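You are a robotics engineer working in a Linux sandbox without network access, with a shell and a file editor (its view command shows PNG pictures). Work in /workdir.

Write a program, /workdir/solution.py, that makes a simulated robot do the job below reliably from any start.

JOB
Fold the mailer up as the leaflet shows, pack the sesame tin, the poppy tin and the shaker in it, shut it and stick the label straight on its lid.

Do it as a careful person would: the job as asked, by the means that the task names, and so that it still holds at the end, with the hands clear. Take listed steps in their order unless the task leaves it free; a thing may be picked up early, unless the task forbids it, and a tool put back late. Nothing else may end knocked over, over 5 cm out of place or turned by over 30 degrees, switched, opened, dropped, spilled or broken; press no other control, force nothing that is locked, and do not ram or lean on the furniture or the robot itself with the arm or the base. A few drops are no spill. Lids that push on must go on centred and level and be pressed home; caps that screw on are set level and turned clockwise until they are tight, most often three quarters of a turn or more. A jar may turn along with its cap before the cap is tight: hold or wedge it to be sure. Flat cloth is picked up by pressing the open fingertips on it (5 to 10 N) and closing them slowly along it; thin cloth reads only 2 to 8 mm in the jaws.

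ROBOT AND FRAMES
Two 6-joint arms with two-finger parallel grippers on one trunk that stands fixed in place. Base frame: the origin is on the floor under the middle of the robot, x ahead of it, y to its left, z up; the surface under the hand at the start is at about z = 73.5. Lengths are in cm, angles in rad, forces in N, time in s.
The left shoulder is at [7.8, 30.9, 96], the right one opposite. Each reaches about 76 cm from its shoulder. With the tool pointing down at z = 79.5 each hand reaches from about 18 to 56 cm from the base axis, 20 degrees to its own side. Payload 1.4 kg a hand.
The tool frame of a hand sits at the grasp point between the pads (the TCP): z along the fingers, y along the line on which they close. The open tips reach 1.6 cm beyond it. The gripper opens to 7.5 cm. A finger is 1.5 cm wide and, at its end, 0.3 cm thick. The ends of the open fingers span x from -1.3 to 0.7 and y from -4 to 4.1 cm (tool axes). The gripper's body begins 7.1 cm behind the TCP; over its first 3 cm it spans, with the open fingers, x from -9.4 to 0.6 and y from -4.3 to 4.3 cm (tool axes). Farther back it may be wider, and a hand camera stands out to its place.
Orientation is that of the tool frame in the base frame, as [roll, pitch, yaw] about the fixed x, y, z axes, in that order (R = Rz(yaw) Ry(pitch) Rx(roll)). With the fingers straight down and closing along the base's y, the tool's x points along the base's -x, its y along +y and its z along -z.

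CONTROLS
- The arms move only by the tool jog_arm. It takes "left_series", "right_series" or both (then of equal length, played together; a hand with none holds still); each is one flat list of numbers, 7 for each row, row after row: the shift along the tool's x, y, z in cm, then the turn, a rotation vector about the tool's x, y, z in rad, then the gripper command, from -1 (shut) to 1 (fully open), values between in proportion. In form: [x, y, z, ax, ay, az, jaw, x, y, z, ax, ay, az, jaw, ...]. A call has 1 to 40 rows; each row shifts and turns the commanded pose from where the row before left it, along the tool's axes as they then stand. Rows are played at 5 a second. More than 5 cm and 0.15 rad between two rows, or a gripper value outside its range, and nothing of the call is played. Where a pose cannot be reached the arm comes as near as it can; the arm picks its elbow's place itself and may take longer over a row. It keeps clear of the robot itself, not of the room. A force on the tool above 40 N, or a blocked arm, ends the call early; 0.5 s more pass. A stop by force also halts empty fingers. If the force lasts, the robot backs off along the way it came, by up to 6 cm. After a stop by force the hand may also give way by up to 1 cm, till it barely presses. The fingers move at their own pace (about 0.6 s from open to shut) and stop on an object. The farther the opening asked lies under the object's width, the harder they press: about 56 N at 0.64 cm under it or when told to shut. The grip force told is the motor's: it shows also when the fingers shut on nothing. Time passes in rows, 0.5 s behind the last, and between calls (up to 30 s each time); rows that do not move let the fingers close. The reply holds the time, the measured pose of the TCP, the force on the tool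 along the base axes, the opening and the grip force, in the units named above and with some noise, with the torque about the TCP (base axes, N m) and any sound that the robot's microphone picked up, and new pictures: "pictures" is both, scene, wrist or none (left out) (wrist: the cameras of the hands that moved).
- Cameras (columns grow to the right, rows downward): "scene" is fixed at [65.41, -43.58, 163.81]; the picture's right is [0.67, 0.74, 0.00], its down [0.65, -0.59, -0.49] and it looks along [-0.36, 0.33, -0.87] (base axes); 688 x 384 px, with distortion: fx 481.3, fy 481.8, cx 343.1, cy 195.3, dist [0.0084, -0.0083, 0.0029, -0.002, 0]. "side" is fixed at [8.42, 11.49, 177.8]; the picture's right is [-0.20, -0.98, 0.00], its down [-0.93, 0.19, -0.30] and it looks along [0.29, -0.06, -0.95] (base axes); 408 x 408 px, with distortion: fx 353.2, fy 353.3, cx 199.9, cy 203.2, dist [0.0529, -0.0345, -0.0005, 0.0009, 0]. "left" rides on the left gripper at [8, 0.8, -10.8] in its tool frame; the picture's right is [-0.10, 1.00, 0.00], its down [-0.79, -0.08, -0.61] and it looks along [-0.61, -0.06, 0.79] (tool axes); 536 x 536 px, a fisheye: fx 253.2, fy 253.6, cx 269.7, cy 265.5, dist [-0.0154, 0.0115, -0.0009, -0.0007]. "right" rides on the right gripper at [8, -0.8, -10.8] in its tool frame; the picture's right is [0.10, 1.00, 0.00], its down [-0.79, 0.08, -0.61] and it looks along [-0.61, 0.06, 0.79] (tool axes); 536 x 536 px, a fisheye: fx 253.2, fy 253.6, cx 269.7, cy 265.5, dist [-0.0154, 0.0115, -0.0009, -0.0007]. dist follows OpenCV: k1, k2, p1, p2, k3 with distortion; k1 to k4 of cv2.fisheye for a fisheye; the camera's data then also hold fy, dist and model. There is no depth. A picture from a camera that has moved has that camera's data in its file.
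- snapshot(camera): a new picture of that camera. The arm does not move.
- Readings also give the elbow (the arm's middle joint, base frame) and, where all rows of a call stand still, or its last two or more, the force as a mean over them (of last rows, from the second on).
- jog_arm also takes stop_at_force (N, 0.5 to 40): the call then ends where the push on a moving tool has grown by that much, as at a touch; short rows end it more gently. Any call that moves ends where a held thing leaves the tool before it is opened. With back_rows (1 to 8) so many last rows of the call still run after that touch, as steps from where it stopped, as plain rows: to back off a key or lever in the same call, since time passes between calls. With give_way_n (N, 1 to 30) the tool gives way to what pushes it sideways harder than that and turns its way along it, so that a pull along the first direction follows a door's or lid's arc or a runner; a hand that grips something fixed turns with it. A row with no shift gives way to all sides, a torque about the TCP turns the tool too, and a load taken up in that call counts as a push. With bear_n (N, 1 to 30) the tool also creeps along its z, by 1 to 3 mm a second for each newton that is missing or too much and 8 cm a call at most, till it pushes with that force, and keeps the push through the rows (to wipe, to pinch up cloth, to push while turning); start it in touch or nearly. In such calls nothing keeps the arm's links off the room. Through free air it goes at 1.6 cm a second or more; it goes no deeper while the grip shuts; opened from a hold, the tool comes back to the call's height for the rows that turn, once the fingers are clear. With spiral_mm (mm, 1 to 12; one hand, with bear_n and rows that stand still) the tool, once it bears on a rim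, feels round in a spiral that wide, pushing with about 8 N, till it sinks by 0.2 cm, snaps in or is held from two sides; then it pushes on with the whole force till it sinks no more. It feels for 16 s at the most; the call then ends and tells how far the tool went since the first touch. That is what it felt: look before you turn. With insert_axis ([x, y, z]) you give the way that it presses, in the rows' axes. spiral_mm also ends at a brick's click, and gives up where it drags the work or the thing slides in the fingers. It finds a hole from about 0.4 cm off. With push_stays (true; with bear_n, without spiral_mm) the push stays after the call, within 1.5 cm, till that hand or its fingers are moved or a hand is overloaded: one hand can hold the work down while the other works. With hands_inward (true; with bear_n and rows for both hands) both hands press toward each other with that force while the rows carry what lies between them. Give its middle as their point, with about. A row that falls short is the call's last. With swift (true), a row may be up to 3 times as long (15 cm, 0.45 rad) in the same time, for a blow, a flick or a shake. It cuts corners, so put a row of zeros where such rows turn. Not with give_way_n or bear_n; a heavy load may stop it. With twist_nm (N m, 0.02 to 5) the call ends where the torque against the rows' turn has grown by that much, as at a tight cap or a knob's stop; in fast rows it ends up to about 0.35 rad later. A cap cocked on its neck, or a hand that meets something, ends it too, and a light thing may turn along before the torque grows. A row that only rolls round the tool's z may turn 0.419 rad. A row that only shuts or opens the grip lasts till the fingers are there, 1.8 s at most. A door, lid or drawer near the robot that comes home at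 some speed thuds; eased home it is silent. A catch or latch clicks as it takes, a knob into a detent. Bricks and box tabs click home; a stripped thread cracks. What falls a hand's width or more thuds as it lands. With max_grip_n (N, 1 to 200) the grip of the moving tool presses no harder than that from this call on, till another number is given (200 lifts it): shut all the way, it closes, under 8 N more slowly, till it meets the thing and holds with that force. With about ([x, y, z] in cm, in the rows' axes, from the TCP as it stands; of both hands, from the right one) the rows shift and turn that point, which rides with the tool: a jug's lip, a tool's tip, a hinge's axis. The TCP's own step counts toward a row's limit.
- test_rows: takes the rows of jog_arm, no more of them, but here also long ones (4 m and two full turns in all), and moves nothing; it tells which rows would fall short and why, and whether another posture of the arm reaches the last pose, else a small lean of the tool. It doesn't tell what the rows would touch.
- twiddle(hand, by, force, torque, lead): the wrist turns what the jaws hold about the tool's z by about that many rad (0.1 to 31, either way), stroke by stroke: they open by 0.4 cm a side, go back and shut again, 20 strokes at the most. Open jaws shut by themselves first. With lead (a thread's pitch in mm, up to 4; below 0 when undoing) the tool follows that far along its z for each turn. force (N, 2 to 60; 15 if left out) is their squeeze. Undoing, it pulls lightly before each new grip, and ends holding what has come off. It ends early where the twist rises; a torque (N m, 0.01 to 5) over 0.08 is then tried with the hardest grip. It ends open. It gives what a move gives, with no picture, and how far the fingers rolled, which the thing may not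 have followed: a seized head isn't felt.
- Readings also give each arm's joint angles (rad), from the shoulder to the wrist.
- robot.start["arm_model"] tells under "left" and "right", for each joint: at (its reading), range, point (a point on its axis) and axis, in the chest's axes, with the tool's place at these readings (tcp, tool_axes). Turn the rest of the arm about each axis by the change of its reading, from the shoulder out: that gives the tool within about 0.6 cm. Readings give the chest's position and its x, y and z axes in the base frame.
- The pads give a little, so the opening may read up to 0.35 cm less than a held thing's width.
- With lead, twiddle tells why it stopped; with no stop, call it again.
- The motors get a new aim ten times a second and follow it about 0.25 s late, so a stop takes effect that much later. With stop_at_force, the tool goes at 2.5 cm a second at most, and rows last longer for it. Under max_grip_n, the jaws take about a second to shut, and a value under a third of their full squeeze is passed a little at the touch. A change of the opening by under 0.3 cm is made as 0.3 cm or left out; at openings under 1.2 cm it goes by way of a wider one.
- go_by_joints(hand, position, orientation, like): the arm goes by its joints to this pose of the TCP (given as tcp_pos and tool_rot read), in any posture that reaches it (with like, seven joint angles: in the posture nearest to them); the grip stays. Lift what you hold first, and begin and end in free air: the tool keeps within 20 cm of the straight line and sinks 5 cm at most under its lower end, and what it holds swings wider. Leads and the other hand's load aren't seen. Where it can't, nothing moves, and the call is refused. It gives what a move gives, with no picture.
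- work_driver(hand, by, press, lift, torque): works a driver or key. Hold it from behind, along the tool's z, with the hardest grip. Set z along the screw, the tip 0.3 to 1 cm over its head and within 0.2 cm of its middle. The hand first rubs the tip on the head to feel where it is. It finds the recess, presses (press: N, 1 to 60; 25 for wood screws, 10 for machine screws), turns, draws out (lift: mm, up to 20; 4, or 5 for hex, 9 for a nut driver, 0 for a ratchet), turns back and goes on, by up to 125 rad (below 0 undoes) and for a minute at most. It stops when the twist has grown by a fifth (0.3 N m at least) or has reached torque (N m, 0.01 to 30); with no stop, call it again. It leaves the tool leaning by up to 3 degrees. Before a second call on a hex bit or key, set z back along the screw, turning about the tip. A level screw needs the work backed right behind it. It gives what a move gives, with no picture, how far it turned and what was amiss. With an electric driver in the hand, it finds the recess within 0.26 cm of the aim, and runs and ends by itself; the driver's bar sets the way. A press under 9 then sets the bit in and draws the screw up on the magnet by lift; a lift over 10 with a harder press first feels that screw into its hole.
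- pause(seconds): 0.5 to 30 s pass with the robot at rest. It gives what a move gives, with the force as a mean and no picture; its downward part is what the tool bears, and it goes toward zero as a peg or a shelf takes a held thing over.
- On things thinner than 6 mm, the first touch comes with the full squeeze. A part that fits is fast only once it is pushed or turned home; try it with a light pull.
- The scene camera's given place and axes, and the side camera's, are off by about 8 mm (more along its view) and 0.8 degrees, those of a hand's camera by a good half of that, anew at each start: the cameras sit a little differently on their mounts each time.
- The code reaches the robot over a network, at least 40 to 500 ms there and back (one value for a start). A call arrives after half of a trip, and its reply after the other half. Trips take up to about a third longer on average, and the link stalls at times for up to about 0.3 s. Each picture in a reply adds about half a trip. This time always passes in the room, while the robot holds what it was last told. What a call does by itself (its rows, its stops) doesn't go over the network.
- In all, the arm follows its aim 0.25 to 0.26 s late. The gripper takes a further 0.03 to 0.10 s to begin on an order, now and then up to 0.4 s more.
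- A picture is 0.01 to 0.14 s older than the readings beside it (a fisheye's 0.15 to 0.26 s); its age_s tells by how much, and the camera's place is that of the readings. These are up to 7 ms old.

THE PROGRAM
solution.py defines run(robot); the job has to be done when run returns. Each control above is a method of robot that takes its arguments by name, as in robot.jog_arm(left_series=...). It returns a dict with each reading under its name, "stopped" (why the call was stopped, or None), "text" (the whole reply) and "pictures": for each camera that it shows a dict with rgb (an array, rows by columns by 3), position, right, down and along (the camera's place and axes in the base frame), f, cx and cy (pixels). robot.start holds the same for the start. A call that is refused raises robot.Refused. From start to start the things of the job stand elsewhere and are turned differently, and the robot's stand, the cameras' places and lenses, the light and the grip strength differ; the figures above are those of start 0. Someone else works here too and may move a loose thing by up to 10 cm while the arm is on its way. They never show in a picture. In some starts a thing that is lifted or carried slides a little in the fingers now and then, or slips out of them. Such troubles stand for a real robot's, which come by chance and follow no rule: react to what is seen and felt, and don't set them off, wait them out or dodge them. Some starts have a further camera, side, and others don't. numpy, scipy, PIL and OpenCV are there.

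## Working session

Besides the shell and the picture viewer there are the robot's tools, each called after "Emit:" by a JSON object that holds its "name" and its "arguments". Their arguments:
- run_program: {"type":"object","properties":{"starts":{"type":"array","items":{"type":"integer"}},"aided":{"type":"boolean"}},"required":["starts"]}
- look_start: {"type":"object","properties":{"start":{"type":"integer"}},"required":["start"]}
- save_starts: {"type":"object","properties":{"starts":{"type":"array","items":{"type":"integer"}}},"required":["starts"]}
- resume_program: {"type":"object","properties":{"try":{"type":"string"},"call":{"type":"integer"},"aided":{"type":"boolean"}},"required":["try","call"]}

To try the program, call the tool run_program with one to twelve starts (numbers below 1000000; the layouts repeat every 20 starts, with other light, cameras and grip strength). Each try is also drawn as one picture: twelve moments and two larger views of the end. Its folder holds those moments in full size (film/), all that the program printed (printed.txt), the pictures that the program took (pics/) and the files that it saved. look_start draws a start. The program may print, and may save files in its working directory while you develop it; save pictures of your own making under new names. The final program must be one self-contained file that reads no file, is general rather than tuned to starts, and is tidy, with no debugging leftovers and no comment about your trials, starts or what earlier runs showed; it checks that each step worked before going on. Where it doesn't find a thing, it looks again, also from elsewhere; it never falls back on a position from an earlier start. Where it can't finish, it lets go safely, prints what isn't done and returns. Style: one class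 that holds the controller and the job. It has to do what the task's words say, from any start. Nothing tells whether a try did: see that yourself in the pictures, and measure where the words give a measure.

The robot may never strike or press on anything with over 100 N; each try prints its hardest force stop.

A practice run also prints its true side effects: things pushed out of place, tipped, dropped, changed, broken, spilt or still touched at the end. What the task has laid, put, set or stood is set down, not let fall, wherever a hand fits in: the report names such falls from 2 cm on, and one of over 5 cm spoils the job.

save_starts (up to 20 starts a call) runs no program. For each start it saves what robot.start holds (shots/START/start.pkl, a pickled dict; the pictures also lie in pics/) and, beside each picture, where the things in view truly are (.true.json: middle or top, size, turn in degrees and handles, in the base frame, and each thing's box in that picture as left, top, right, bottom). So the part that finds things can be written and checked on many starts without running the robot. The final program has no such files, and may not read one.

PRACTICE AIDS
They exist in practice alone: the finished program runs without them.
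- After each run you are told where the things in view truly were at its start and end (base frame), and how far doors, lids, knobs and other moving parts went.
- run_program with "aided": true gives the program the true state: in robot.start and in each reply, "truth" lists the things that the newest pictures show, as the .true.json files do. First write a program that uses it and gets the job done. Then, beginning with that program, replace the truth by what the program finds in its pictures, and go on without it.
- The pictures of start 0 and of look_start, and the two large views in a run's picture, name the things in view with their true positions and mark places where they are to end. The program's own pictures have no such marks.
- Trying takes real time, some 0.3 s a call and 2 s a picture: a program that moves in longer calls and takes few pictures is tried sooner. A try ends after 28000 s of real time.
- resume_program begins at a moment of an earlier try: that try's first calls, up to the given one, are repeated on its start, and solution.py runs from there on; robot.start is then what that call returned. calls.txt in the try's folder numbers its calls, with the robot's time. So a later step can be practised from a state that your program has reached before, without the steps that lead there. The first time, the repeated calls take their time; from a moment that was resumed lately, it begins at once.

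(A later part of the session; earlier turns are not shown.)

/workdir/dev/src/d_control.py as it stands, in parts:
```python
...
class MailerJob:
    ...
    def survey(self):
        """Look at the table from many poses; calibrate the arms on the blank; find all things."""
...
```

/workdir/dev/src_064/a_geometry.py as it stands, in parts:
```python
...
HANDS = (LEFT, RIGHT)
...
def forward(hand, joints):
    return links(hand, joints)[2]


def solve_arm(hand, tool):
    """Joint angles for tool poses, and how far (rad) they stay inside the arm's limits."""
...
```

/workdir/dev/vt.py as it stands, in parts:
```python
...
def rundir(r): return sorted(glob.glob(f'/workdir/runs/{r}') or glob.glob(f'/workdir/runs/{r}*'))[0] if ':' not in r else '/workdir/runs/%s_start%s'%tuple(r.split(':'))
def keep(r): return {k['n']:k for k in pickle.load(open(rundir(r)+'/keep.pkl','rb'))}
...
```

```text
truly, at the start (base frame, cm): mailer middle [31.3, -11.3, 73.6], turned -85.0 degrees; sesame tin middle [52.9, 13.5, 74.7], turned 140.0 degrees; mailer inside top [31.7, -11.2, 73.8], turned -85.0 degrees; poppy tin middle [29.3, 16.6, 74.7], turned -83.0 degrees; shaker middle [42.8, 26.6, 75.2], turned -108.0 degrees; label middle [41.1, -33.5, 81.0], turned -127.0 degrees; mailer front wall middle [22.8, -12.0, 73.6], turned to 0.0 degrees (shut 90.0, open 0.0); mailer back wall middle [39.8, -10.5, 73.6], turned to -0.0 degrees (shut 90.0, open 0.0); mailer right outer wall middle [32.4, -25.0, 73.6], turned to 0.0 degrees (shut 90.0, open 0.0); mailer left inner wall middle [29.6, 8.8, 73.6], turned to 0.0 degrees (shut 90.0, open 0.0); mailer left wall top middle [29.9, 5.7, 73.6], turned to 0.0 degrees (shut 90.0, open 0.0); mailer right front ear middle [24.0, -24.9,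 73.6], turned to -0.0 degrees (shut 90.0, open 0.0); mailer right back ear middle [40.7, -23.5, 73.6], turned to 0.0 degrees (shut 90.0, open 0.0); mailer left outer wall middle [30.1, 2.5, 73.6], turned to 0.0 degrees (shut 90.0, open 0.0); mailer right wall top middle [32.7, -28.2, 73.6], turned to 0.0 degrees (shut 90.0, open 0.0); mailer left back ear middle [38.6, 2.4, 73.6], turned to 0.0 degrees (shut 90.0, open 0.0)
truly, at the end (base frame, cm): mailer middle [44.6, 5.3, 73.6], turned -63.0 degrees; mailer inside top [45.0, 5.4, 73.8], turned -63.0 degrees; poppy tin middle [45.6, 6.0, 75.0], turned -116.0 degrees; shaker middle [42.5, 11.2, 75.5], turned -164.0 degrees; label middle [45.8, 2.8, 79.4], turned -64.0 degrees; mailer left wall top middle [39.8, 14.6, 79.5], turned to 82.7 degrees (shut 90.0, open 0.0); mailer left back ear middle [42.6, 16.0, 76.4], turned to 89.5 degrees (shut 90.0, open 0.0); mailer left outer wall middle [39.7, 14.9, 76.6], turned to 89.6 degrees (shut 90.0, open 0.0); mailer left inner wall middle [40.0, 14.3, 76.7], turned to 96.6 degrees (shut 90.0, open 0.0); mailer left lid wing middle [40.5, 13.5, 77.1], turned to 102.0 degrees (shut 90.0, open 0.0); mailer right front ear middle [46.6, -5.5, 76.4], turned to 89.7 degrees (shut 90.0, open 0.0); mailer right wall top middle [49.4, -4.1, 79.5], turned to 82.9 degrees (shut 90.0, open 0.0); mailer left front ear middle [37.0, 13.2, 76.4], turned to 89.7 degrees (shut 90.0, open 0.0); mailer right outer wall middle [49.6, -4.4, 76.6], turned to 89.6 degrees (shut 90.0, open 0.0); mailer right inner wall middle [49.3, -3.8, 76.7], turned to 96.3 degrees (shut 90.0, open 0.0); mailer right back ear middle [52.2, -2.7, 76.4], turned to 89.5 degrees (shut 90.0, open 0.0)
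truly, parts that move: mailer front wall turns from 90 (shut) to 0 (open) degrees: 0 at the start, 0 to 154.4 on the way, 89.3 at the end; mailer back wall turns from 90 (shut) to 0 (open) degrees: -0 at the start, -0 to 92.4 on the way, 91 at the end; mailer right outer wall turns from 90 (shut) to 0 (open) degrees: 0 at the start, 0 to 90 on the way, 89.6 at the end; mailer left inner wall turns from 90 (shut) to 0 (open) degrees: 0 at the start, 0 to 109.1 on the way, 96.6 at the end; mailer left wall top turns from 90 (shut) to 0 (open) degrees: 0 at the start, 0 to 89.6 on the way, 82.7 at the end; mailer right front ear turns from 90 (shut) to 0 (open) degrees: -0 at the start, -47.3 to 172.1 on the way, 89.7 at the end; mailer right back ear turns from 90 (shut) to 0 (open) degrees: 0 at the start, 0 to 91.1 on the way, 89.5 at the end; mailer left outer wall turns from 90 (shut) to 0 (open) degrees: 0 at the start, 0 to 90.2 on the way, 89.6 at the end

start 39: the program ran to its end; ended at 845 s after 167 calls; force stops 1, the hardest at 40 N; side effects: none; picture: runs/065_start39/film.png
truly, at the start (base frame, cm): mailer middle [37.5, 8.9, 73.6], turned -76.0 degrees; sesame tin middle [49.0, 44.3, 74.7], turned 37.0 degrees; mailer inside top [37.9, 9.0, 73.8], turned -76.0 degrees; poppy tin middle [44.7, 33.3, 74.7], turned 7.0 degrees; shaker middle [63.6, 32.8, 75.2], turned 37.0 degrees; label middle [52.0, -17.6, 81.0], turned -80.0 degrees; mailer left inner wall middle [32.6, 28.5, 73.6], turned to 0.0 degrees (shut 90.0, open 0.0); mailer left wall top middle [33.4, 25.4, 73.6], turned to 0.0 degrees (shut 90.0, open 0.0); mailer right front ear middle [32.5, -5.7, 73.6], turned to -0.0 degrees (shut 90.0, open 0.0);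 mailer left outer wall middle [34.2, 22.2, 73.6], turned to 0.0 degrees (shut 90.0, open 0.0); mailer left front ear middle [26.2, 19.4, 73.6], turned to -0.0 degrees (shut 90.0, open 0.0); mailer front wall middle [29.2, 6.8, 73.6], turned to 0.0 degrees (shut 90.0, open 0.0); mailer left back ear middle [42.5, 23.5, 73.6], turned to 0.0 degrees (shut 90.0, open 0.0); mailer right outer wall middle [40.9, -4.4, 73.6], turned to 0.0 degrees (shut 90.0, open 0.0); mailer right wall top middle [41.7, -7.6, 73.6], turned to 0.0 degrees (shut 90.0, open 0.0); mailer right inner wall middle [42.4, -10.7, 73.6], turned to 0.0 degrees (shut 90.0, open 0.0)
truly, at the end (base frame, cm): mailer middle [45.1, 4.9, 73.6], turned -63.0 degrees; sesame tin middle [48.7, 0.0, 75.0], turned -46.0 degrees; mailer inside top [45.5, 5.1, 73.8], turned -63.0 degrees; poppy tin middle [46.0, 5.6, 75.0], turned -57.0 degrees; shaker middle [42.9, 10.2, 75.5], turned -30.0 degrees; label middle [46.3, 2.8, 79.4], turned -64.0 degrees; mailer left wall top middle [40.4, 14.3, 79.5], turned to 82.0 degrees (shut 90.0, open 0.0); mailer left back ear middle [43.1, 15.7, 76.4], turned to 89.5 degrees (shut 90.0, open 0.0); mailer right front ear middle [47.0, -5.9, 76.4], turned to 89.7 degrees (shut 90.0, open 0.0); mailer right wall top middle [49.8, -4.5, 79.5], turned to 80.4 degrees (shut 90.0, open 0.0); mailer left outer wall middle [40.2, 14.6, 76.6], turned to 89.6 degrees (shut 90.0, open 0.0); mailer left inner wall middle [40.5, 13.9, 76.7], turned to 97.2 degrees (shut 90.0, open 0.0); mailer left lid wing middle [41.0, 13.1, 77.1], turned to 103.1 degrees (shut 90.0, open 0.0); mailer right outer wall middle [50.0, -4.8, 76.6], turned to 89.6 degrees (shut 90.0, open 0.0); mailer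 right inner wall middle [49.7, -4.2, 76.7], turned to 98.8 degrees (shut 90.0, open 0.0); mailer right lid wing middle [49.3, -3.4, 77.1], turned to 100.1 degrees (shut 90.0, open 0.0)
truly, parts that move: mailer left inner wall turns from 90 (shut) to 0 (open) degrees: 0 at the start, 0 to 109.9 on the way, 97.2 at the end; mailer left wall top turns from 90 (shut) to 0 (open) degrees: 0 at the start, 0 to 92.6 on the way, 82 at the end; mailer right front ear turns from 90 (shut) to 0 (open) degrees: -0 at the start, -41.6 to 172.1 on the way, 89.7 at the end; mailer left outer wall turns from 90 (shut) to 0 (open) degrees: 0 at the start, -0.4 to 90.3 on the way, 89.6 at the end; mailer left front ear turns from 90 (shut) to 0 (open) degrees: -0 at the start, -41.6 to 172.1 on the way, 89.5 at the end; mailer front wall turns from 90 (shut) to 0 (open) degrees: 0 at the start, 0 to 152.7 on the way, 89.4 at the end; mailer left back ear turns from 90 (shut) to 0 (open) degrees: 0 at the start, 0 to 92.1 on the way, 89.5 at the end; mailer right outer wall turns from 90 (shut) to 0 (open) degrees: 0 at the start, 0 to 90.2 on the way, 89.6 at the end
While trying to roll the right side wall: stopped in row 2 (right hand): the force on the tool passed its limit at 40 N (the readings are from after the stop); the commanded pose is now the measured one

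start 40: the program ran to its end; ended at 796 s after 152 calls; force stops 0; side effects: none; picture: runs/065_start40/film.png
truly, at the start (base frame, cm): mailer middle [27.8, -11.0, 73.6], turned -102.0 degrees; sesame tin middle [54.9, 8.4, 74.7], turned 28.0 degrees; mailer inside top [28.2, -11.1, 73.8], turned -102.0 degrees; poppy tin middle [47.6, 31.8, 74.7], turned 169.0 degrees; shaker middle [45.6, 5.2, 75.2], turned -57.0 degrees; label middle [36.1, -40.3, 81.0], turned -63.0 degrees; mailer left inner wall middle [31.9, 8.7, 73.6], turned to 0.0 degrees (shut 90.0, open 0.0); mailer right back ear middle [33.4, -25.5, 73.6], turned to 0.0 degrees (shut 90.0, open 0.0); mailer left wall top middle [31.3, 5.6, 73.6], turned to 0.0 degrees (shut 90.0, open 0.0); mailer back wall middle [36.2, -12.8, 73.6], turned to -0.0 degrees (shut 90.0, open 0.0); mailer left outer wall middle [30.6, 2.4, 73.6], turned to 0.0 degrees (shut 90.0, open 0.0); mailer right lid wing middle [42.1, -26.1, 73.6], turned to 0.0 degrees (shut 90.0, open 0.0); mailer right outer wall middle [25.0, -24.5, 73.6], turned to 0.0 degrees (shut 90.0, open 0.0); mailer lid middle [44.4, -14.5, 73.6], turned to -0.0 degrees (shut 90.0, open 0.0); mailer left front ear middle [22.2, 3.4, 73.6], turned to -0.0 degrees (shut 90.0, open 0.0); mailer right wall top middle [24.3, -27.7, 73.6], turned to 0.0 degrees (shut 90.0, open 0.0)
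truly, at the end (base frame, cm): mailer middle [44.6, 5.4, 73.6], turned -63.0 degrees; sesame tin middle [48.4, 0.7, 75.0], turned -11.0 degrees; mailer inside top [44.9, 5.6, 73.8], turned -63.0 degrees; poppy tin middle [45.8, 6.1, 75.0], turned 103.0 degrees; shaker middle [42.3, 10.8, 75.5], turned -87.0 degrees; label middle [46.1, 3.4, 79.4], turned -62.0 degrees; mailer left wall top middle [39.7, 14.7, 79.5], turned to 81.7 degrees (shut 90.0, open 0.0); mailer left back ear middle [42.5, 16.2, 76.4], turned to 89.5 degrees (shut 90.0, open 0.0); mailer left outer wall middle [39.6, 15.0, 76.6], turned to 89.6 degrees (shut 90.0, open 0.0); mailer right front ear middle [46.6, -5.4, 76.4], turned to 89.7 degrees (shut 90.0, open 0.0); mailer left inner wall middle [39.9, 14.4, 76.7], turned to 97.5 degrees (shut 90.0, open 0.0); mailer right wall top middle [49.4, -3.9, 79.5], turned to 83.1 degrees (shut 90.0, open 0.0); mailer left lid wing middle [40.4, 13.6, 77.1], turned to 103.2 degrees (shut 90.0, open 0.0); mailer left front ear middle [36.9, 13.3, 76.4], turned to 89.6 degrees (shut 90.0, open 0.0); mailer right outer wall middle [49.6, -4.2, 76.6], turned to 89.6 degrees (shut 90.0, open 0.0); mailer right inner wall middle [49.2, -3.6, 76.7], turned to 96.1 degrees (shut 90.0, open 0.0)
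truly, parts that move: mailer left inner wall turns from 90 (shut) to 0 (open) degrees: 0 at the start, 0 to 112.8 on the way, 97.5 at the end; mailer right back ear turns from 90 (shut) to 0 (open) degrees: 0 at the start, 0 to 91.7 on the way, 89.5 at the end; mailer left wall top turns from 90 (shut) to 0 (open) degrees: 0 at the start, 0 to 84.8 on the way, 81.7 at the end; mailer back wall turns from 90 (shut) to 0 (open) degrees: -0 at the start, -0 to 92.4 on the way, 91 at the end; mailer left outer wall turns from 90 (shut) to 0 (open) degrees: 0 at the start, 0 to 90.2 on the way, 89.6 at the end; mailer right lid wing turns from 90 (shut) to 0 (open) degrees: 0 at the start, 0 to 172 on the way, 100.2 at the end; mailer right outer wall turns from 90 (shut) to 0 (open) degrees: 0 at the start, 0 to 90 on the way, 89.6 at the end; mailer lid turns from 90 (shut) to 0 (open) degrees: -0 at the start, -0.6 to 91.5 on the way, 91.4 at the end

start 43: the program ran to its end; ended at 1043 s after 214 calls; force stops 3, the hardest at 40 N; side effects: none; picture: runs/065_start43/film.png
truly, at the start (base frame, cm): mailer middle [28.7, -6.7, 73.6], turned -89.0 degrees; sesame tin middle [53.0, 17.8, 74.7], turned 170.0 degrees; mailer inside top [29.1, -6.7, 73.8], turned -89.0 degrees; poppy tin middle [34.5, 28.9, 74.7], turned 106.0 degrees; shaker middle [47.1, 31.3, 75.2], turned 161.0 degrees; label middle [49.4, -38.8, 81.0], turned -71.0 degrees; mailer front wall middle [20.2, -6.9, 73.6], turned to -0.0 degrees (shut 90.0, open 0.0); mailer back wall middle [37.3, -6.5, 73.6], turned to -0.0 degrees (shut 90.0, open 0.0); mailer right outer wall middle [29.0, -20.5, 73.6], turned to 0.0 degrees (shut 90.0, open 0.0); mailer right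 front ear middle [20.6, -19.9, 73.6], turned to -0.0 degrees (shut 90.0, open 0.0); mailer right back ear middle [37.4, -19.5, 73.6], turned to 0.0 degrees (shut 90.0, open 0.0); mailer right wall top middle [29.1, -23.7, 73.6], turned to 0.0 degrees (shut 90.0, open 0.0); mailer left outer wall middle [28.4, 7.0, 73.6], turned to 0.0 degrees (shut 90.0, open 0.0); mailer left front ear middle [20.0, 6.1, 73.6], turned to -0.0 degrees (shut 90.0, open 0.0); mailer right inner wall middle [29.1, -26.9, 73.6], turned to 0.0 degrees (shut 90.0, open 0.0); mailer left back ear middle [36.8, 6.4, 73.6], turned to 0.0 degrees (shut 90.0, open 0.0)
truly, at the end (base frame, cm): mailer middle [40.6, 6.3, 73.6], turned -86.0 degrees; sesame tin middle [40.2, -0.6, 75.0], turned 105.0 degrees; mailer inside top [41.0, 6.4, 73.8], turned -86.0 degrees; poppy tin middle [39.6, 6.8, 75.0], turned 17.0 degrees; shaker middle [38.1, 13.2, 75.5], turned 70.0 degrees; label middle [49.4, -38.8, 81.0], turned -71.0 degrees; mailer right lid wing middle [41.0, -3.4, 80.9], turned to 89.2 degrees (shut 90.0, open 0.0); mailer left lid wing middle [39.6, 15.9, 80.9], turned to 93.8 degrees (shut 90.0, open 0.0); mailer right wall top middle [41.3, -4.2, 79.5], turned to 81.9 degrees (shut 90.0, open 0.0); mailer left wall top middle [39.8, 16.8, 79.5], turned to 77.2 degrees (shut 90.0, open 0.0); mailer right outer wall middle [41.3, -4.5, 76.6], turned to 89.6 degrees (shut 90.0, open 0.0); mailer right front ear middle [38.2, -4.4, 76.4], turned to 89.8 degrees (shut 90.0, open 0.0); mailer left outer wall middle [39.8, 17.2, 76.6], turned to 89.7 degrees (shut 90.0, open 0.0); mailer right inner wall middle [41.3, -3.8, 76.7], turned to 97.3 degrees (shut 90.0, open 0.0); mailer left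 inner wall middle [39.9, 16.5, 76.7], turned to 101.9 degrees (shut 90.0, open 0.0); mailer left front ear middle [36.7, 16.6, 76.4], turned to 89.6 degrees (shut 90.0, open 0.0)
truly, parts that move: mailer front wall turns from 90 (shut) to 0 (open) degrees: -0 at the start, -0 to 141.6 on the way, 91 at the end; mailer back wall turns from 90 (shut) to 0 (open) degrees: -0 at the start, -0 to 92.4 on the way, 91.2 at the end; mailer right outer wall turns from 90 (shut) to 0 (open) degrees: 0 at the start, 0 to 90.5 on the way, 89.6 at the end; mailer right front ear turns from 90 (shut) to 0 (open) degrees: -0 at the start, -11.1 to 172.1 on the way, 89.8 at the end; mailer right back ear turns from 90 (shut) to 0 (open) degrees: 0 at the start, 0 to 96.7 on the way, 89.5 at the end; mailer right wall top turns from 90 (shut) to 0 (open) degrees: 0 at the start, 0 to 92 on the way, 81.9 at the end; mailer left outer wall turns from 90 (shut) to 0 (open) degrees: 0 at the start, 0 to 90.3 on the way, 89.7 at the end; mailer left front ear turns from 90 (shut) to 0 (open) degrees: -0 at the start, -11.1 to 172.1 on the way, 89.6 at the end
While trying to crease the front wall: stopped in row 20 (right hand): the arm was blocked; the commanded pose is now the measured one
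While trying to crease the front wall: the front wall wasn't pressed down
While trying to crease the front wall: stopped in row 17 (right hand): the force on the tool passed its limit at 40 N (the readings are from after the stop); the commanded pose is now the measured one
While trying to shut the lid: the finger slid off the tuck flap

start 44: the program ran to its end; ended at 894 s after 185 calls; force stops 0; side effects: none; picture: runs/065_start44/film.png
truly, at the start (base frame, cm): mailer middle [26.8, 7.2, 73.6], turned -90.0 degrees; sesame tin middle [35.5, 43.1, 74.7], turned -73.0 degrees; mailer inside top [27.2, 7.2, 73.8], turned -90.0 degrees; poppy tin middle [33.3, 35.1, 74.7], turned 82.0 degrees; shaker middle [46.5, 34.9, 75.2], turned 67.0 degrees; label middle [34.9, -31.7, 81.0], turned -63.0 degrees; mailer right outer wall middle [26.8, -6.6, 73.6], turned to 0.0 degrees (shut 90.0, open 0.0); mailer right back ear middle [35.2, -5.8, 73.6], turned to 0.0 degrees (shut 90.0, open 0.0); mailer right wall top middle [26.8, -9.8, 73.6], turned to 0.0 degrees (shut 90.0, open 0.0); mailer back wall middle [35.4, 7.2, 73.6], turned to -0.0 degrees (shut 90.0, open 0.0); mailer right front ear middle [18.4, -5.8, 73.6], turned to -0.0 degrees (shut 90.0, open 0.0); mailer front wall middle [18.3, 7.2, 73.6], turned to 0.0 degrees (shut 90.0, open 0.0); mailer right inner wall middle [26.8, -13.0, 73.6], turned to 0.0 degrees (shut 90.0, open 0.0); mailer right lid wing middle [43.9, -4.7, 73.6], turned to 0.0 degrees (shut 90.0, open 0.0); mailer lid middle [43.8, 7.2, 73.6], turned to -0.0 degrees (shut 90.0, open 0.0); mailer left outer wall middle [26.9, 20.9, 73.6], turned to 0.0 degrees (shut 90.0, open 0.0)
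truly, at the end (base frame, cm): mailer middle [35.4, 6.5, 73.6], turned -92.0 degrees; sesame tin middle [36.5, -0.1, 75.0], turned 172.0 degrees; mailer inside top [35.8, 6.5, 73.8], turned -92.0 degrees; poppy tin middle [36.6, 7.0, 75.0], turned -43.0 degrees; shaker middle [36.6, 12.7, 75.5], turned -32.0 degrees; label middle [34.9, -31.7, 81.0], turned -63.0 degrees; mailer right lid wing middle [34.8, -3.0, 80.9], turned to 93.5 degrees (shut 90.0, open 0.0); mailer left lid wing middle [35.6, 15.8, 81.0], turned to 103.0 degrees (shut 90.0, open 0.0); mailer left wall top middle [35.9, 17.0, 79.5], turned to 82.3 degrees (shut 90.0, open 0.0); mailer right wall top middle [35.0, -4.0, 79.5], turned to 83.2 degrees (shut 90.0, open 0.0); mailer right outer wall middle [35.0, -4.3, 76.6], turned to 89.6 degrees (shut 90.0, open 0.0); mailer left outer wall middle [35.9, 17.4, 76.6], turned to 89.6 degrees (shut 90.0, open 0.0); mailer left front ear middle [32.7, 17.1, 76.4], turned to 89.7 degrees (shut 90.0, open 0.0); mailer right inner wall middle [35.0, -3.6, 76.7], turned to 96.1 degrees (shut 90.0, open 0.0); mailer left inner wall middle [35.8, 16.7, 76.7], turned to 97.0 degrees (shut 90.0, open 0.0); mailer right front ear middle [31.9, -3.8, 76.4], turned to 89.5 degrees (shut 90.0, open 0.0)
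truly, parts that move: mailer right outer wall turns from 90 (shut) to 0 (open) degrees: 0 at the start, 0 to 90.4 on the way, 89.6 at the end; mailer right back ear turns from 90 (shut) to 0 (open) degrees: 0 at the start, 0 to 91.2 on the way, 89.5 at the end; mailer right wall top turns from 90 (shut) to 0 (open) degrees: 0 at the start, 0 to 93.7 on the way, 83.2 at the end; mailer back wall turns from 90 (shut) to 0 (open) degrees: -0 at the start, -0 to 92.4 on the way, 91.2 at the end; mailer right front ear turns from 90 (shut) to 0 (open) degrees: -0 at the start, -19.9 to 172.1 on the way, 89.5 at the end; mailer front wall turns from 90 (shut) to 0 (open) degrees: 0 at the start, 0 to 145.4 on the way, 90.9 at the end; mailer right inner wall turns from 90 (shut) to 0 (open) degrees: 0 at the start, 0 to 110.4 on the way, 96.1 at the end; mailer right lid wing turns from 90 (shut) to 0 (open) degrees: 0 at the start, 0 to 172 on the way, 93.5 at the end
While trying to crease the lid: a wing didn't fold

start 45: the program ran to its end; ended at 750 s after 154 calls; force stops 0; side effects: none; picture: runs/065_start45/film.png
truly, at the start (base frame, cm): mailer middle [32.3, -1.8, 73.6], turned -77.0 degrees; sesame tin middle [45.0, 27.4, 74.7], turned -148.0 degrees; mailer inside top [32.7, -1.7, 73.8], turned -77.0 degrees; poppy tin middle [63.5, 28.3, 74.7], turned 36.0 degrees; shaker middle [34.2, 27.5, 75.2], turned 104.0 degrees; label middle [45.4, -32.3, 81.0], turned -105.0 degrees; mailer front wall middle [24.0, -3.7, 73.6], turned to 0.0 degrees (shut 90.0, open 0.0); mailer right front ear middle [27.0, -16.4, 73.6], turned to -0.0 degrees (shut 90.0, open 0.0); mailer left inner wall middle [27.8, 17.8, 73.6], turned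 to 0.0 degrees (shut 90.0, open 0.0); mailer right outer wall middle [35.4, -15.2, 73.6], turned to 0.0 degrees (shut 90.0, open 0.0); mailer left wall top middle [28.5, 14.7, 73.6], turned to 0.0 degrees (shut 90.0, open 0.0); mailer back wall middle [40.7, 0.1, 73.6], turned to -0.0 degrees (shut 90.0, open 0.0); mailer left front ear middle [21.2, 8.9, 73.6], turned to -0.0 degrees (shut 90.0, open 0.0); mailer left back ear middle [37.6, 12.7, 73.6], turned to 0.0 degrees (shut 90.0, open 0.0); mailer left outer wall middle [29.2, 11.6, 73.6], turned to 0.0 degrees (shut 90.0, open 0.0); mailer right wall top middle [36.1, -18.4, 73.6], turned to 0.0 degrees (shut 90.0, open 0.0)
truly, at the end (base frame, cm): mailer middle [44.6, 5.4, 73.6], turned -63.0 degrees; sesame tin middle [48.4, 0.9, 75.0], turned 152.0 degrees; poppy tin middle [45.4, 6.5, 75.0], turned -24.0 degrees; shaker middle [42.1, 11.3, 75.5], turned 47.0 degrees; label middle [45.9, 3.7, 79.4], turned -63.0 degrees; mailer left wall top middle [39.8, 14.8, 79.5], turned to 83.1 degrees (shut 90.0, open 0.0); mailer left back ear middle [42.5, 16.2, 76.4], turned to 89.5 degrees (shut 90.0, open 0.0); mailer left outer wall middle [39.6, 15.1, 76.6], turned to 89.6 degrees (shut 90.0, open 0.0); mailer right front ear middle [46.5, -5.4, 76.4], turned to 89.9 degrees (shut 90.0, open 0.0); mailer right wall top middle [49.4, -4.0, 79.5], turned to 80.3 degrees (shut 90.0, open 0.0); mailer left inner wall middle [39.9, 14.4, 76.7], turned to 96.1 degrees (shut 90.0, open 0.0); mailer left lid wing middle [40.4, 13.7, 77.1], turned to 100.5 degrees (shut 90.0, open 0.0); mailer left front ear middle [36.9, 13.3, 76.4], turned to 89.7 degrees (shut 90.0, open 0.0); mailer right outer wall middle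 [49.5, -4.2, 76.6], turned to 89.6 degrees (shut 90.0, open 0.0); mailer right inner wall middle [49.2, -3.6, 76.7], turned to 98.8 degrees (shut 90.0, open 0.0); mailer right lid wing middle [48.9, -2.9, 77.1], turned to 100.1 degrees (shut 90.0, open 0.0)
truly, parts that move: mailer front wall turns from 90 (shut) to 0 (open) degrees: 0 at the start, 0 to 156.1 on the way, 89.4 at the end; mailer right front ear turns from 90 (shut) to 0 (open) degrees: -0 at the start, -52.6 to 172.1 on the way, 89.9 at the end; mailer left inner wall turns from 90 (shut) to 0 (open) degrees: 0 at the start, 0 to 105.4 on the way, 96.1 at the end; mailer right outer wall turns from 90 (shut) to 0 (open) degrees: 0 at the start, 0 to 90.3 on the way, 89.6 at the end; mailer left wall top turns from 90 (shut) to 0 (open) degrees: 0 at the start, 0 to 83.4 on the way, 83.1 at the end; mailer back wall turns from 90 (shut) to 0 (open) degrees: -0 at the start, -0 to 92.4 on the way, 91 at the end; mailer left front ear turns from 90 (shut) to 0 (open) degrees: -0 at the start, -52.6 to 172.1 on the way, 89.7 at the end; mailer left back ear turns from 90 (shut) to 0 (open) degrees: 0 at the start, 0 to 92.3 on the way, 89.5 at the end

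start 47: the program ran to its end; ended at 204 s after 55 calls; force stops 0; side effects: none; picture: runs/065_start47/film.png
truly, at the start (base frame, cm): mailer middle [28.1, -4.4, 73.6], turned -114.0 degrees; sesame tin middle [63.5, 10.9, 74.7], turned 111.0 degrees; mailer inside top [28.4, -4.5, 73.8], turned -114.0 degrees; poppy tin middle [34.5, 29.2, 74.7], turned 3.0 degrees; shaker middle [50.5, 25.3, 75.2], turned 51.0 degrees; label middle [47.5, -36.8, 81.0], turned -83.0 degrees; mailer left inner wall middle [36.1, 14.1, 73.6], turned to 0.0 degrees (shut 90.0, open 0.0); mailer left wall top middle [34.9, 11.2, 73.6], turned to 0.0 degrees (shut 90.0, open 0.0); mailer right back ear middle [30.6, -19.6, 73.6], turned to 0.0 degrees (shut 90.0, open 0.0); mailer left front ear middle [25.5, 10.9, 73.6], turned to -0.0 degrees (shut 90.0, open 0.0); mailer left outer wall middle [33.6, 8.2, 73.6], turned to 0.0 degrees (shut 90.0, open 0.0); mailer right outer wall middle [22.6, -17.0, 73.6], turned to 0.0 degrees (shut 90.0, open 0.0); mailer back wall middle [35.9, -7.8, 73.6], turned to -0.0 degrees (shut 90.0, open 0.0); mailer right wall top middle [21.3, -19.9, 73.6], turned to 0.0 degrees (shut 90.0, open 0.0); mailer right lid wing middle [38.9, -22.0, 73.6], turned to 0.0 degrees (shut 90.0, open 0.0); mailer right inner wall middle [20.0, -22.9, 73.6], turned to 0.0 degrees (shut 90.0, open 0.0)
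truly, at the end (base frame, cm): mailer middle [28.1, -4.4, 73.6], turned -114.0 degrees; sesame tin middle [63.5, 10.9, 74.7], turned 111.0 degrees; mailer inside top [28.4, -4.5, 73.8], turned -114.0 degrees; poppy tin middle [34.5, 29.2, 74.7], turned 3.0 degrees; shaker middle [50.5, 25.3, 75.2], turned 51.0 degrees; label middle [47.5, -36.8, 81.0], turned -83.0 degrees; mailer left inner wall middle [36.1, 14.1, 73.6], turned to 0.0 degrees (shut 90.0, open 0.0); mailer right back ear middle [30.6, -19.6, 73.6], turned to 0.0 degrees (shut 90.0, open 0.0); mailer left wall top middle [34.9, 11.2, 73.6], turned to 0.0 degrees (shut 90.0, open 0.0); mailer right lid wing middle [38.9, -22.0, 73.6], turned to 0.0 degrees (shut 90.0, open 0.0); mailer left outer wall middle [33.6, 8.2, 73.6], turned to 0.0 degrees (shut 90.0, open 0.0); mailer left front ear middle [25.5, 10.9, 73.6], turned to -0.0 degrees (shut 90.0, open 0.0); mailer right outer wall middle [22.6, -17.0, 73.6], turned to 0.0 degrees (shut 90.0, open 0.0); mailer right wall top middle [21.3, -19.9, 73.6], turned to 0.0 degrees (shut 90.0, open 0.0); mailer right inner wall middle [20.0, -22.9, 73.6], turned to 0.0 degrees (shut 90.0, open 0.0); mailer left back ear middle [41.0, 4.1, 73.6], turned to 0.0 degrees (shut 90.0, open 0.0)
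truly, parts that move: mailer left inner wall turns from 90 (shut) to 0 (open) degrees: 0 at the start, 0 to 0 on the way, 0 at the end; mailer left wall top turns from 90 (shut) to 0 (open) degrees: 0 at the start, 0 to 0 on the way, 0 at the end; mailer right back ear turns from 90 (shut) to 0 (open) degrees: 0 at the start, 0 to 0 on the way, 0 at the end; mailer left front ear turns from 90 (shut) to 0 (open) degrees: -0 at the start, -0 to -0 on the way, -0 at the end; mailer left outer wall turns from 90 (shut) to 0 (open) degrees: 0 at the start, 0 to 0 on the way, 0 at the end; mailer right outer wall turns from 90 (shut) to 0 (open) degrees: 0 at the start, 0 to 0 on the way, 0 at the end; mailer back wall turns from 90 (shut) to 0 (open) degrees: -0 at the start, -0 to -0 on the way, -0 at the end; mailer right wall top turns from 90 (shut) to 0 (open) degrees: 0 at the start, 0 to 0 on the way, 0 at the end
While trying to find the things: the blank wasn't seen well enough
While trying to find the things: the blank wasn't seen well enough
While trying to find the things: the blank wasn't seen well enough
While trying to find the things: the blank wasn't seen well enough
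While trying to find the things: the blank wasn't seen well enough

start 51: the program ran to its end; ended at 825 s after 160 calls; force stops 0; side effects: none; picture: runs/065_start51/film.png
truly, at the start (base frame, cm): mailer middle [24.5, 4.5, 73.6], turned -80.0 degrees; sesame tin middle [56.9, 20.2, 74.7], turned 72.0 degrees; mailer inside top [24.9, 4.5, 73.8], turned -80.0 degrees; poppy tin middle [43.6, 28.6, 74.7], turned 134.0 degrees; shaker middle [30.5, 40.1, 75.2], turned -170.0 degrees; label middle [38.5, -21.4, 81.0], turned -128.0 degrees; mailer right outer wall middle [26.8, -9.1, 73.6], turned to 0.0 degrees (shut 90.0, open 0.0); mailer left inner wall middle [21.1, 24.4, 73.6], turned to 0.0 degrees (shut 90.0, open 0.0); mailer right back ear middle [34.9, -6.9, 73.6], turned to 0.0 degrees (shut 90.0, open 0.0); mailer right wall top middle [27.3, -12.3, 73.6], turned to 0.0 degrees (shut 90.0, open 0.0); mailer left wall top middle [21.6, 21.2, 73.6], turned to 0.0 degrees (shut 90.0, open 0.0); mailer back wall middle [32.9, 5.9, 73.6], turned to -0.0 degrees (shut 90.0, open 0.0); mailer left back ear middle [30.6, 18.7, 73.6], turned to 0.0 degrees (shut 90.0, open 0.0); mailer right front ear middle [18.3, -9.7, 73.6], turned to -0.0 degrees (shut 90.0, open 0.0); mailer left outer wall middle [22.2, 18.0, 73.6], turned to 0.0 degrees (shut 90.0, open 0.0); mailer right inner wall middle [27.8, -15.4, 73.6], turned to 0.0 degrees (shut 90.0, open 0.0)
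truly, at the end (base frame, cm): mailer middle [44.6, 5.0, 73.6], turned -64.0 degrees; sesame tin middle [48.3, 0.1, 75.0], turned 18.0 degrees; poppy tin middle [45.6, 5.6, 75.0], turned 72.0 degrees; label middle [45.7, 2.6, 79.4], turned -63.0 degrees; mailer left wall top middle [39.9, 14.4, 79.5], turned to 82.2 degrees (shut 90.0, open 0.0); label feeder middle [41.5, -23.7, 77.2], turned -128.0 degrees; mailer left back ear middle [42.7, 15.8, 76.4], turned to 89.5 degrees (shut 90.0, open 0.0); mailer left outer wall middle [39.8, 14.7, 76.6], turned to 89.6 degrees (shut 90.0, open 0.0); mailer left inner wall middle [40.1, 14.1, 76.7], turned to 97.0 degrees (shut 90.0, open 0.0); mailer left lid wing middle [40.5, 13.3, 77.1], turned to 103.2 degrees (shut 90.0, open 0.0); mailer right front ear middle [46.4, -5.8, 76.4], turned to 89.6 degrees (shut 90.0, open 0.0); mailer right wall top middle [49.2, -4.4, 79.5], turned to 83.5 degrees (shut 90.0, open 0.0); mailer left front ear middle [37.1, 13.0, 76.4], turned to 89.6 degrees (shut 90.0, open 0.0); mailer right outer wall middle [49.4, -4.7, 76.6], turned to 89.6 degrees (shut 90.0, open 0.0); mailer right inner wall middle [49.1, -4.1, 76.7], turned to 95.7 degrees (shut 90.0, open 0.0); mailer front wall middle [39.5, 2.5, 76.5], turned to 89.4 degrees (shut 90.0, open 0.0)
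truly, parts that move: mailer right outer wall turns from 90 (shut) to 0 (open) degrees: 0 at the start, 0 to 89.9 on the way, 89.6 at the end; mailer left inner wall turns from 90 (shut) to 0 (open) degrees: 0 at the start, 0 to 109.3 on the way, 97 at the end; mailer right back ear turns from 90 (shut) to 0 (open) degrees: 0 at the start, 0 to 91.2 on the way, 89.5 at the end; mailer right wall top turns from 90 (shut) to 0 (open) degrees: 0 at the start, 0 to 83.8 on the way, 83.5 at the end; mailer left wall top turns from 90 (shut) to 0 (open) degrees: 0 at the start, 0 to 83.1 on the way, 82.2 at the end; mailer back wall turns from 90 (shut) to 0 (open) degrees: -0 at the start, -0 to 92.4 on the way, 91 at the end; mailer left back ear turns from 90 (shut) to 0 (open) degrees: 0 at the start, 0 to 91.7 on the way, 89.5 at the end; mailer right front ear turns from 90 (shut) to 0 (open) degrees: -0 at the start, -37.1 to 172.1 on the way, 89.6 at the end

start 53: the program ran to its end; ended at 795 s after 166 calls; force stops 0; side effects: none; picture: runs/065_start53/film.png
truly, at the start (base frame, cm): mailer middle [30.4, 0.3, 73.6], turned -112.0 degrees; sesame tin middle [33.9, 27.6, 74.7], turned -176.0 degrees; mailer inside top [30.8, 0.1, 73.8], turned -112.0 degrees; poppy tin middle [48.3, 28.4, 74.7], turned 33.0 degrees; shaker middle [49.1, 38.8, 75.2], turned -1.0 degrees; label middle [31.3, -30.9, 81.0], turned -106.0 degrees; mailer right outer wall middle [25.2, -12.5, 73.6], turned to 0.0 degrees (shut 90.0, open 0.0); mailer right front ear middle [17.7, -8.6, 73.6], turned to -0.0 degrees (shut 90.0, open 0.0); mailer right wall top middle [24.0, -15.5, 73.6], turned to 0.0 degrees (shut 90.0, open 0.0); mailer front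 wall middle [22.5, 3.5, 73.6], turned to 0.0 degrees (shut 90.0, open 0.0); mailer right back ear middle [33.3, -15.0, 73.6], turned to 0.0 degrees (shut 90.0, open 0.0); mailer back wall middle [38.3, -3.0, 73.6], turned to -0.0 degrees (shut 90.0, open 0.0); mailer right inner wall middle [22.8, -18.4, 73.6], turned to 0.0 degrees (shut 90.0, open 0.0); mailer right lid wing middle [41.7, -17.2, 73.6], turned to 0.0 degrees (shut 90.0, open 0.0); mailer lid middle [46.1, -6.2, 73.6], turned to -0.0 degrees (shut 90.0, open 0.0); mailer left outer wall middle [35.6, 13.0, 73.6], turned to 0.0 degrees (shut 90.0, open 0.0)
truly, at the end (base frame, cm): mailer middle [44.6, 5.0, 73.6], turned -62.0 degrees; sesame tin middle [48.1, 0.6, 75.0], turned 146.0 degrees; mailer inside top [44.9, 5.2, 73.8], turned -62.0 degrees; poppy tin middle [45.0, 5.9, 75.0], turned -29.0 degrees; shaker middle [41.9, 10.5, 75.5], turned -75.0 degrees; label middle [46.2, 3.0, 79.4], turned -62.0 degrees; mailer left wall top middle [39.7, 14.4, 79.5], turned to 82.6 degrees (shut 90.0, open 0.0); mailer left back ear middle [42.4, 15.8, 76.4], turned to 89.5 degrees (shut 90.0, open 0.0); mailer left outer wall middle [39.5, 14.7, 76.6], turned to 89.6 degrees (shut 90.0, open 0.0); mailer left inner wall middle [39.9, 14.0, 76.7], turned to 96.6 degrees (shut 90.0, open 0.0); mailer right front ear middle [46.6, -5.7, 76.4], turned to 89.7 degrees (shut 90.0, open 0.0); mailer right wall top middle [49.4, -4.3, 79.5], turned to 83.6 degrees (shut 90.0, open 0.0); mailer left lid wing middle [40.3, 13.2, 77.1], turned to 103.2 degrees (shut 90.0, open 0.0); mailer left front ear middle [36.9, 12.9, 76.4], turned to 89.7 degrees (shut 90.0, open 0.0); mailer right outer wall middle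 [49.6, -4.6, 76.6], turned to 89.6 degrees (shut 90.0, open 0.0); mailer right inner wall middle [49.3, -3.9, 76.7], turned to 95.7 degrees (shut 90.0, open 0.0)
truly, parts that move: mailer right outer wall turns from 90 (shut) to 0 (open) degrees: 0 at the start, 0 to 90 on the way, 89.6 at the end; mailer right front ear turns from 90 (shut) to 0 (open) degrees: -0 at the start, -34.4 to 172.1 on the way, 89.7 at the end; mailer right wall top turns from 90 (shut) to 0 (open) degrees: 0 at the start, 0 to 91.3 on the way, 83.6 at the end; mailer front wall turns from 90 (shut) to 0 (open) degrees: 0 at the start, 0 to 150.6 on the way, 89.3 at the end; mailer right back ear turns from 90 (shut) to 0 (open) degrees: 0 at the start, 0 to 91.4 on the way, 89.5 at the end; mailer back wall turns from 90 (shut) to 0 (open) degrees: -0 at the start, -0 to 92.4 on the way, 91.1 at the end; mailer right inner wall turns from 90 (shut) to 0 (open) degrees: 0 at the start, 0 to 109.8 on the way, 95.7 at the end; mailer right lid wing turns from 90 (shut) to 0 (open) degrees: 0 at the start, 0 to 172 on the way, 100.6 at the end
While trying to stick the label on: a pose was out of reach
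While trying to stick the label on: a pose was out of reach
```

```bash
cd /workdir/dev
f(){ sed 's/ [ps][a-z]*=([^)]*)//g'; }; G='tuck_flap|act.* L=|FAIL' ./sh.py 065:21,32,38,39,40,45,51,53 14-14 | f | grep -o '####.*\| L=[0-9]*\| TF=[0-9]*\|FAIL.*' | tr '\n' ' ' | sed 's/####/\n/g'; echo;  V=1 N=13 ./sh.py 065:44,43 14-14 | f | cut -c1-200
```

```text
 065_start21  L=51  TF=78  L=57  TF=84  L=59  TF=103  TF=116  L=73  L=91 
 065_start32  L=52  TF=75  L=57  TF=84  TF=103  TF=116  L=74  L=91 
 065_start38  L=53  TF=72  L=57  TF=79  TF=99  TF=116  L=76  L=92 
 065_start39  L=52  TF=74  L=57  TF=82  TF=102  L=59  TF=116  L=71  L=91 
 065_start40  L=52  TF=74  L=57  TF=81  TF=101  TF=116  L=71  L=92 
 065_start45  L=52  TF=76  L=57  TF=84  L=59  TF=104  L=61  TF=116  L=66  L=91 
 065_start51  L=52  TF=75  L=57  TF=84  TF=105  L=59  TF=116  L=73  L=91 
 065_start53  L=52  TF=76  L=57  TF=87  L=59  TF=106  L=61  TF=116  L=74  L=91 
#### 065_start44
== 14 shut the lid call 138 t 699 1486 | PLACE [39.2 11 2.9] .0 [3.7 9 9 5.6 9 9 9 9 9 9]
139 confirm l[8.7 8 11.8]e[-.3 0 -.2]w0.0 r[-4.7 0 18.1]e[-.3 0 -.5]w4.3 L=35 | SEE 276 .94 [39.1 10.9 2.8] err [0 -.1 -.2]
140 tuck_flap l[6 -1 3.9]e[-.3 0 -.3]w0.0 r[-6.7 -.3 10.5]e[-.8 -.3 -.8]w4.3 L=56 TF=68
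141 tuck_flap l[5.8 -.9 3.9]e[-.5 .1 -.3]w0.0 r[-6.3 -.6 9.1]e[-.8 -.6 -1.1]w4.3 L=61 TF=77
142 tuck_flap l[5.8 -.9 4]e[-.5 .1 -.2]w0.0 r[-5.6 -.6 8.5]e[-.8 -.6 -1.2]w4.0 L=63 TF=96
143 tuck_flap l[5.9 -.9 4]e[-.4 .1 -.2]w0.0 r[-5.5 -.7 8.3]e[-1.6 -.7 -1]w3.9 TF=98
144 tuck_flap r[-4.9 .3 7.2]e[-.4 .3 1.4]w4.2 L=69 M=(40.2,11.7,0,0) TF=94
145 shut l[6.4 -.8 3.9]e[.1 .2 -.3]w0.0 r[-1.5 .2 7.9]e[-.3 .2 -.3]w5.5 L=78 M=(39.6,11.2,2,0) TF=62
146 act l[7.5 12 11.6]e[-.5 0 -.4]w0.0 r[-4.1 -18 18.6]e[-.1 0 -.4] L=52 M=(36.6,10.9,1,0)
147 act l[-2.4 20.2 13.8]e[-.5 .1 -.2] r[-4.1 -19.8 13.7]e[-.1 0 -.3] | SEE 384 1.0 [36.7 11 .9] err [.1 .1 -.1] L=54~1/52? TF=67~3/62? | PLACE [36.7 11 .9] .0 [4.4 9 9 3 9 9 9 9 9 9]
148 confirm l[8.7 8 11.7]e[-.3 0 -.3]w0.0 r[-6.8 -.1 14.5]e[-.5 -.1 -.3]w4.3 TF=50 | SEE 261 .77 [36.5 10.8 .9] err [-.1 -.1 -.1]
149 tuck_flap l[6 -1.1 4]e[-.3 -.1 -.2]w0.0 r[-6.8 -.5 10.4]e[-1 -.5 -.8]w4.3 L=58 TF=62
150 tuck_flap l[5.7 -1 4.1]e[-.6 0 -.1]w0.0 r[-6.6 -.8 9]e[-1.1 -.8 -1.2]w4.3 L=63 TF=73
#### 065_start43
== 14 shut the lid call 162 t 821 1661 | PLACE [43.3 4.3 6.2] .0 [1.9 9 9 8.7 9 9 9 9 9 9]
163 confirm l[9 8 12.2]e[0 0 .2]w0.0 r[-4.5 .1 18.4]e[-.1 .1 -.1]w4.2 L=35 | SEE 284 .84 [43.4 4 5.9] err [.1 0 -.1]
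164 tuck_flap l[6.4 -.8 4.2]e[.1 .2 0]w0.0 r[-6.5 -.2 10.9]e[-.7 -.2 -.4]w4.3 L=56 M=(43.6,3.9,7,0) TF=77
165 tuck_flap l[6.3 -.7 4.2]e[0 .3 0]w0.0 r[-6.4 -.4 9.5]e[-.9 -.4 -.8]w4.3 L=62 TF=87
166 tuck_flap l[6.4 -.8 4.3]e[.1 .2 .1]w0.0 r[-6 -.6 8.8]e[-1.2 -.6 -.9]w4.1 L=64 TF=98
167 tuck_flap !! stopped in row 3 (right hand): the held thing left the tool; the commanded pose is now the measured one [1.6, -.3, .3] [-1.4, 1.0, 2.4] l[8.9 -.7 4.3]e[2.6 .3 .1]w0.0 r[-6.5 -.4 9]e[-
168 tuck_flap l[7.2 -.5 4.3]e[.9 .5 .1]w0.0 r[-4.9 -1 9]e[-1.1 -1 -.3]w3.8 L=64 M=(44.5,4,10,0) TF=98
169 tuck_flap r[-4.8 -.9 7]e[-.3 -.9 1.2]w3.8 L=74 LLW=102 M=(45.4,4.5,11,0) RLW=98 TF=90
170 shut l[7.2 -.8 4.4]e[.9 .2 .2]w0.0 r[-.8 -.6 8.1]e[.4 -.6 0]w5.5 L=81 M=(44.6,3.8,11,0) TF=69
171 act l[7.1 11.9 11.9]e[-.9 -.1 -.1]w0.0 r[-4 -18.4 19.1]e[0 -.4 .1] L=52 M=(42.6,3.5,9,0) RLW=96
172 act l[-1.9 20.2 14.5]e[-1.1 0 .5] r[-4.5 -20 14.2]e[.6 -.4 .2] | SEE 398 .96 [42.3 3.7 8.8] err [-.3 .2 -.2] L=53~0/52? TF=62~2/69? | PLACE [42.3 3.7 8.8] .0 [4.1 9 9 8.1 9 9 9 9 9 9]
173 confirm l[8.1 8.1 12.3]e[-.9 .1 .3]w0.0 r[-5.5 -.2 15.3]e[.8 -.2 0]w4.3 TF=57 | SEE 288 .86 [42.4 3.6 8.2] err [-.2 .1 -.8]
174 tuck_flap l[6.9 -1.1 6.4]e[.6 -.1 2.2]w0.0 r[-5.4 -.7 10.7]e[.4 -.7 -.5]w4.3 L=63 M=(43.5,3.6,11,0) TF=61
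```

```bash
cd /workdir/dev; f(){ sed 's/ [ps][a-z]*=([^)]*)//g'; }; G='tuck_flap r' V=1 ./sh.py 065:21,32,38,39,40,45,51,53 14-14 | grep -o 'e\[[^]]*\]' | tr '\n' ' '; echo; python3 - <<'E'
from vt import *
for s in (21,32,38,40,45,51,43,39,53):
    C=pickle.load(open(rundir(f'065:{s}')+'/calls.pkl','rb'));K=keep(f'065:{s}');G=[]
    for n,k in K.items():
        c=C[n-1]
        if all(c[h][4]>6.7 for h in HANDS) and n>11:
            G.append([np.linalg.norm(forward(h,solve_arm(h,c[h][1])[0]+.7*c[h][2])[:3,3]-c[h][0][:3,3]) for h in HANDS])
    G=np.array(G);print(s,np.median(G,0),G.max(0))
E
V=1 N=12 ./sh.py 065:35 12-13 | f | cut -c1-200;  V=1 N=12 ./sh.py 065:44 12-13 | f | cut -c1-200|tail -9
```

```text
e[.2 -.2 .6] e[.2 -.4 .3] e[0 -.4 -.2] e[.1 -.4 .6] e[.2 -.4 .7] e[.5 -.3 1.6] e[.3 -1 .7] e[.1 -.2 .4] 
21 [0.26 0.26] [0.5  0.43]
32 [0.2  0.17] [0.49 0.5 ]
38 [0.26 0.2 ] [0.36 0.43]
40 [0.26 0.22] [0.45 0.34]
45 [0.22 0.19] [0.46 0.47]
51 [0.23 0.34] [0.47 0.69]
43 [0.19 0.24] [1.2  1.28]
39 [0.26 0.27] [0.57 0.8 ]
53 [0.17 0.19] [0.49 0.32]
#### 065_start35
== 12 crease the wings call 115 t 529 1134 | PLACE [41 6 0] .0 [4.3 9 9 9 9 9 9 9 7.5 9]
116 confirm l[-8.4 18.3 14]e[-.2 .1 0] r[-6 -5 8.4]e[-.3 0 -.1]w4.4 | SEE 244 .78 [41.8 6.6 -16.5] err [0 .1 .5]
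117 hold_front r[-5.8 -2.3 3]e[-.1 .2 0]w0.2 M=(41.6,6.6,-16,0)
118 act l[-3.5 20.2 13.8]e[-.5 .2 -.2] r[-2.9 -20 14.2]e[.1 0 .2] M=(40.7,6.2,-1,0) | SEE 365 .91 [40.7 6.1 -.8] err [0 -.1 .2] | PLACE [40.7 6.1 -.8] .0 [4 9 9 9 9 9 9 9 8 9]
119 confirm l[5.3 17.9 11.2]e[-.3 .2 -.3]w4.0 r[5.5 -17.7 11.2]e[-.1 0 -.3]w4.0 | SEE 399 .86 [40.7 6.2 -.3] err [0 0 .7]
120 crease_wings l[3.2 9.9 11.3]e[-.2 .2 -.2]w0.2 r[3 -9.6 11.2]e[-.4 .1 -.3]w0.2 L=-1 LLW=95 M=(40.6,6.8,-5,0) RLW=85
121 crease_wings l[-.6 15.5 11.2]e[-.6 .1 -.3]w4.0 r[-.1 -15.4 11.4]e[-.1 0 -.1]w4.0 LLW=50 M=(40.5,6.6,-5,0) RLW=43
122 act l[-3.4 20.1 13.8]e[-.3 .1 -.2] r[-2.9 -20.1 13.8]e[0 0 -.2] | SEE 387 .93 [40.5 6.6 -5] err [0 0 0]
== 13 crease the lid call 122 t 566 1207 | PLACE [40.5 6.6 -5] .0 [4.2 7.9 5.8 3.8 9 9 9 9 9 9]
123 confirm l[-4.8 19.3 13.8]e[-.3 .1 -.2] r[-6.1 -4.6 8.3]e[-.5 -.1 -.2]w4.5 L=-5 | SEE 267 .87 [40.5 6.7 -5.1] err [0 .1 -.1]
124 hold_front r[-5.8 -1.8 2.9]e[-.1 .2 -.1]w0.2 M=(40.3,6.7,-5,0)
125 confirm l[-4.8 19.3 13.8]e[-.3 .1 -.2] r[-5.8 -1.9 2.9]e[-.1 .1 -.1]w0.2 | SEE 237 .88 [40.3 6.7 -4.6] err [0 0 .4]
118 crease_wings l[-.4 15.3 11.2]e[-.4 -.1 -.3]w4.0 r[-.5 -15.5 11]e[-.4 -.1 -.5]w4.0 LLW=46 RLW=46
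119 act l[-2.6 20 13.8]e[-.2 0 -.2] r[-3.8 -20 13.6]e[-.2 -.1 -.4] | SEE 437 .98 [39.6 12 1.7] err [.2 0 -.3]
== 13 crease the lid call 119 t 589 1233 | PLACE [39.6 12 1.7] .0 [4.1 5.3 5.8 1.5 9 9 9 9 5 9]
120 confirm l[-2.3 19.9 13.8]e[-.2 0 -.2] r[-6.4 -4.8 8.1]e[-.7 -.2 -.3]w4.5 | SEE 350 .98 [39.5 12 1.9] err [.1 0 -.1]
121 hold_front r[-6.3 -2.2 2.5]e[-.7 -.2 -.5]w0.2 M=(39.1,12,2,0)
122 confirm l[-2.3 19.9 13.8]e[-.1 -.1 -.2] r[-6.4 -2.2 2.5]e[-.7 -.2 -.5]w0.2 FW=91 | SEE 297 .95 [39.1 11.9 1.9] err [0 -.1 -.1]
123 sweep_wing l[5.3 7.6 11]e[-.1 .8 -.3]w0.5 LLW=172
124 confirm l[5.4 7.6 11]e[0 .8 -.3]w0.5 r[-4.4 -20.2 13.7]e[-.4 -.2 -.3]w0.0 M=(39.2,11.8,2,0) | SEE 254 .86 [39.2 11.6 1.8] err [0 -.2 -.2]
125 sweep_wing r[5.6 -7.1 13]e[.2 -.3 -.2]w0.2 M=(39.3,11.7,3,0) RLW=5
```

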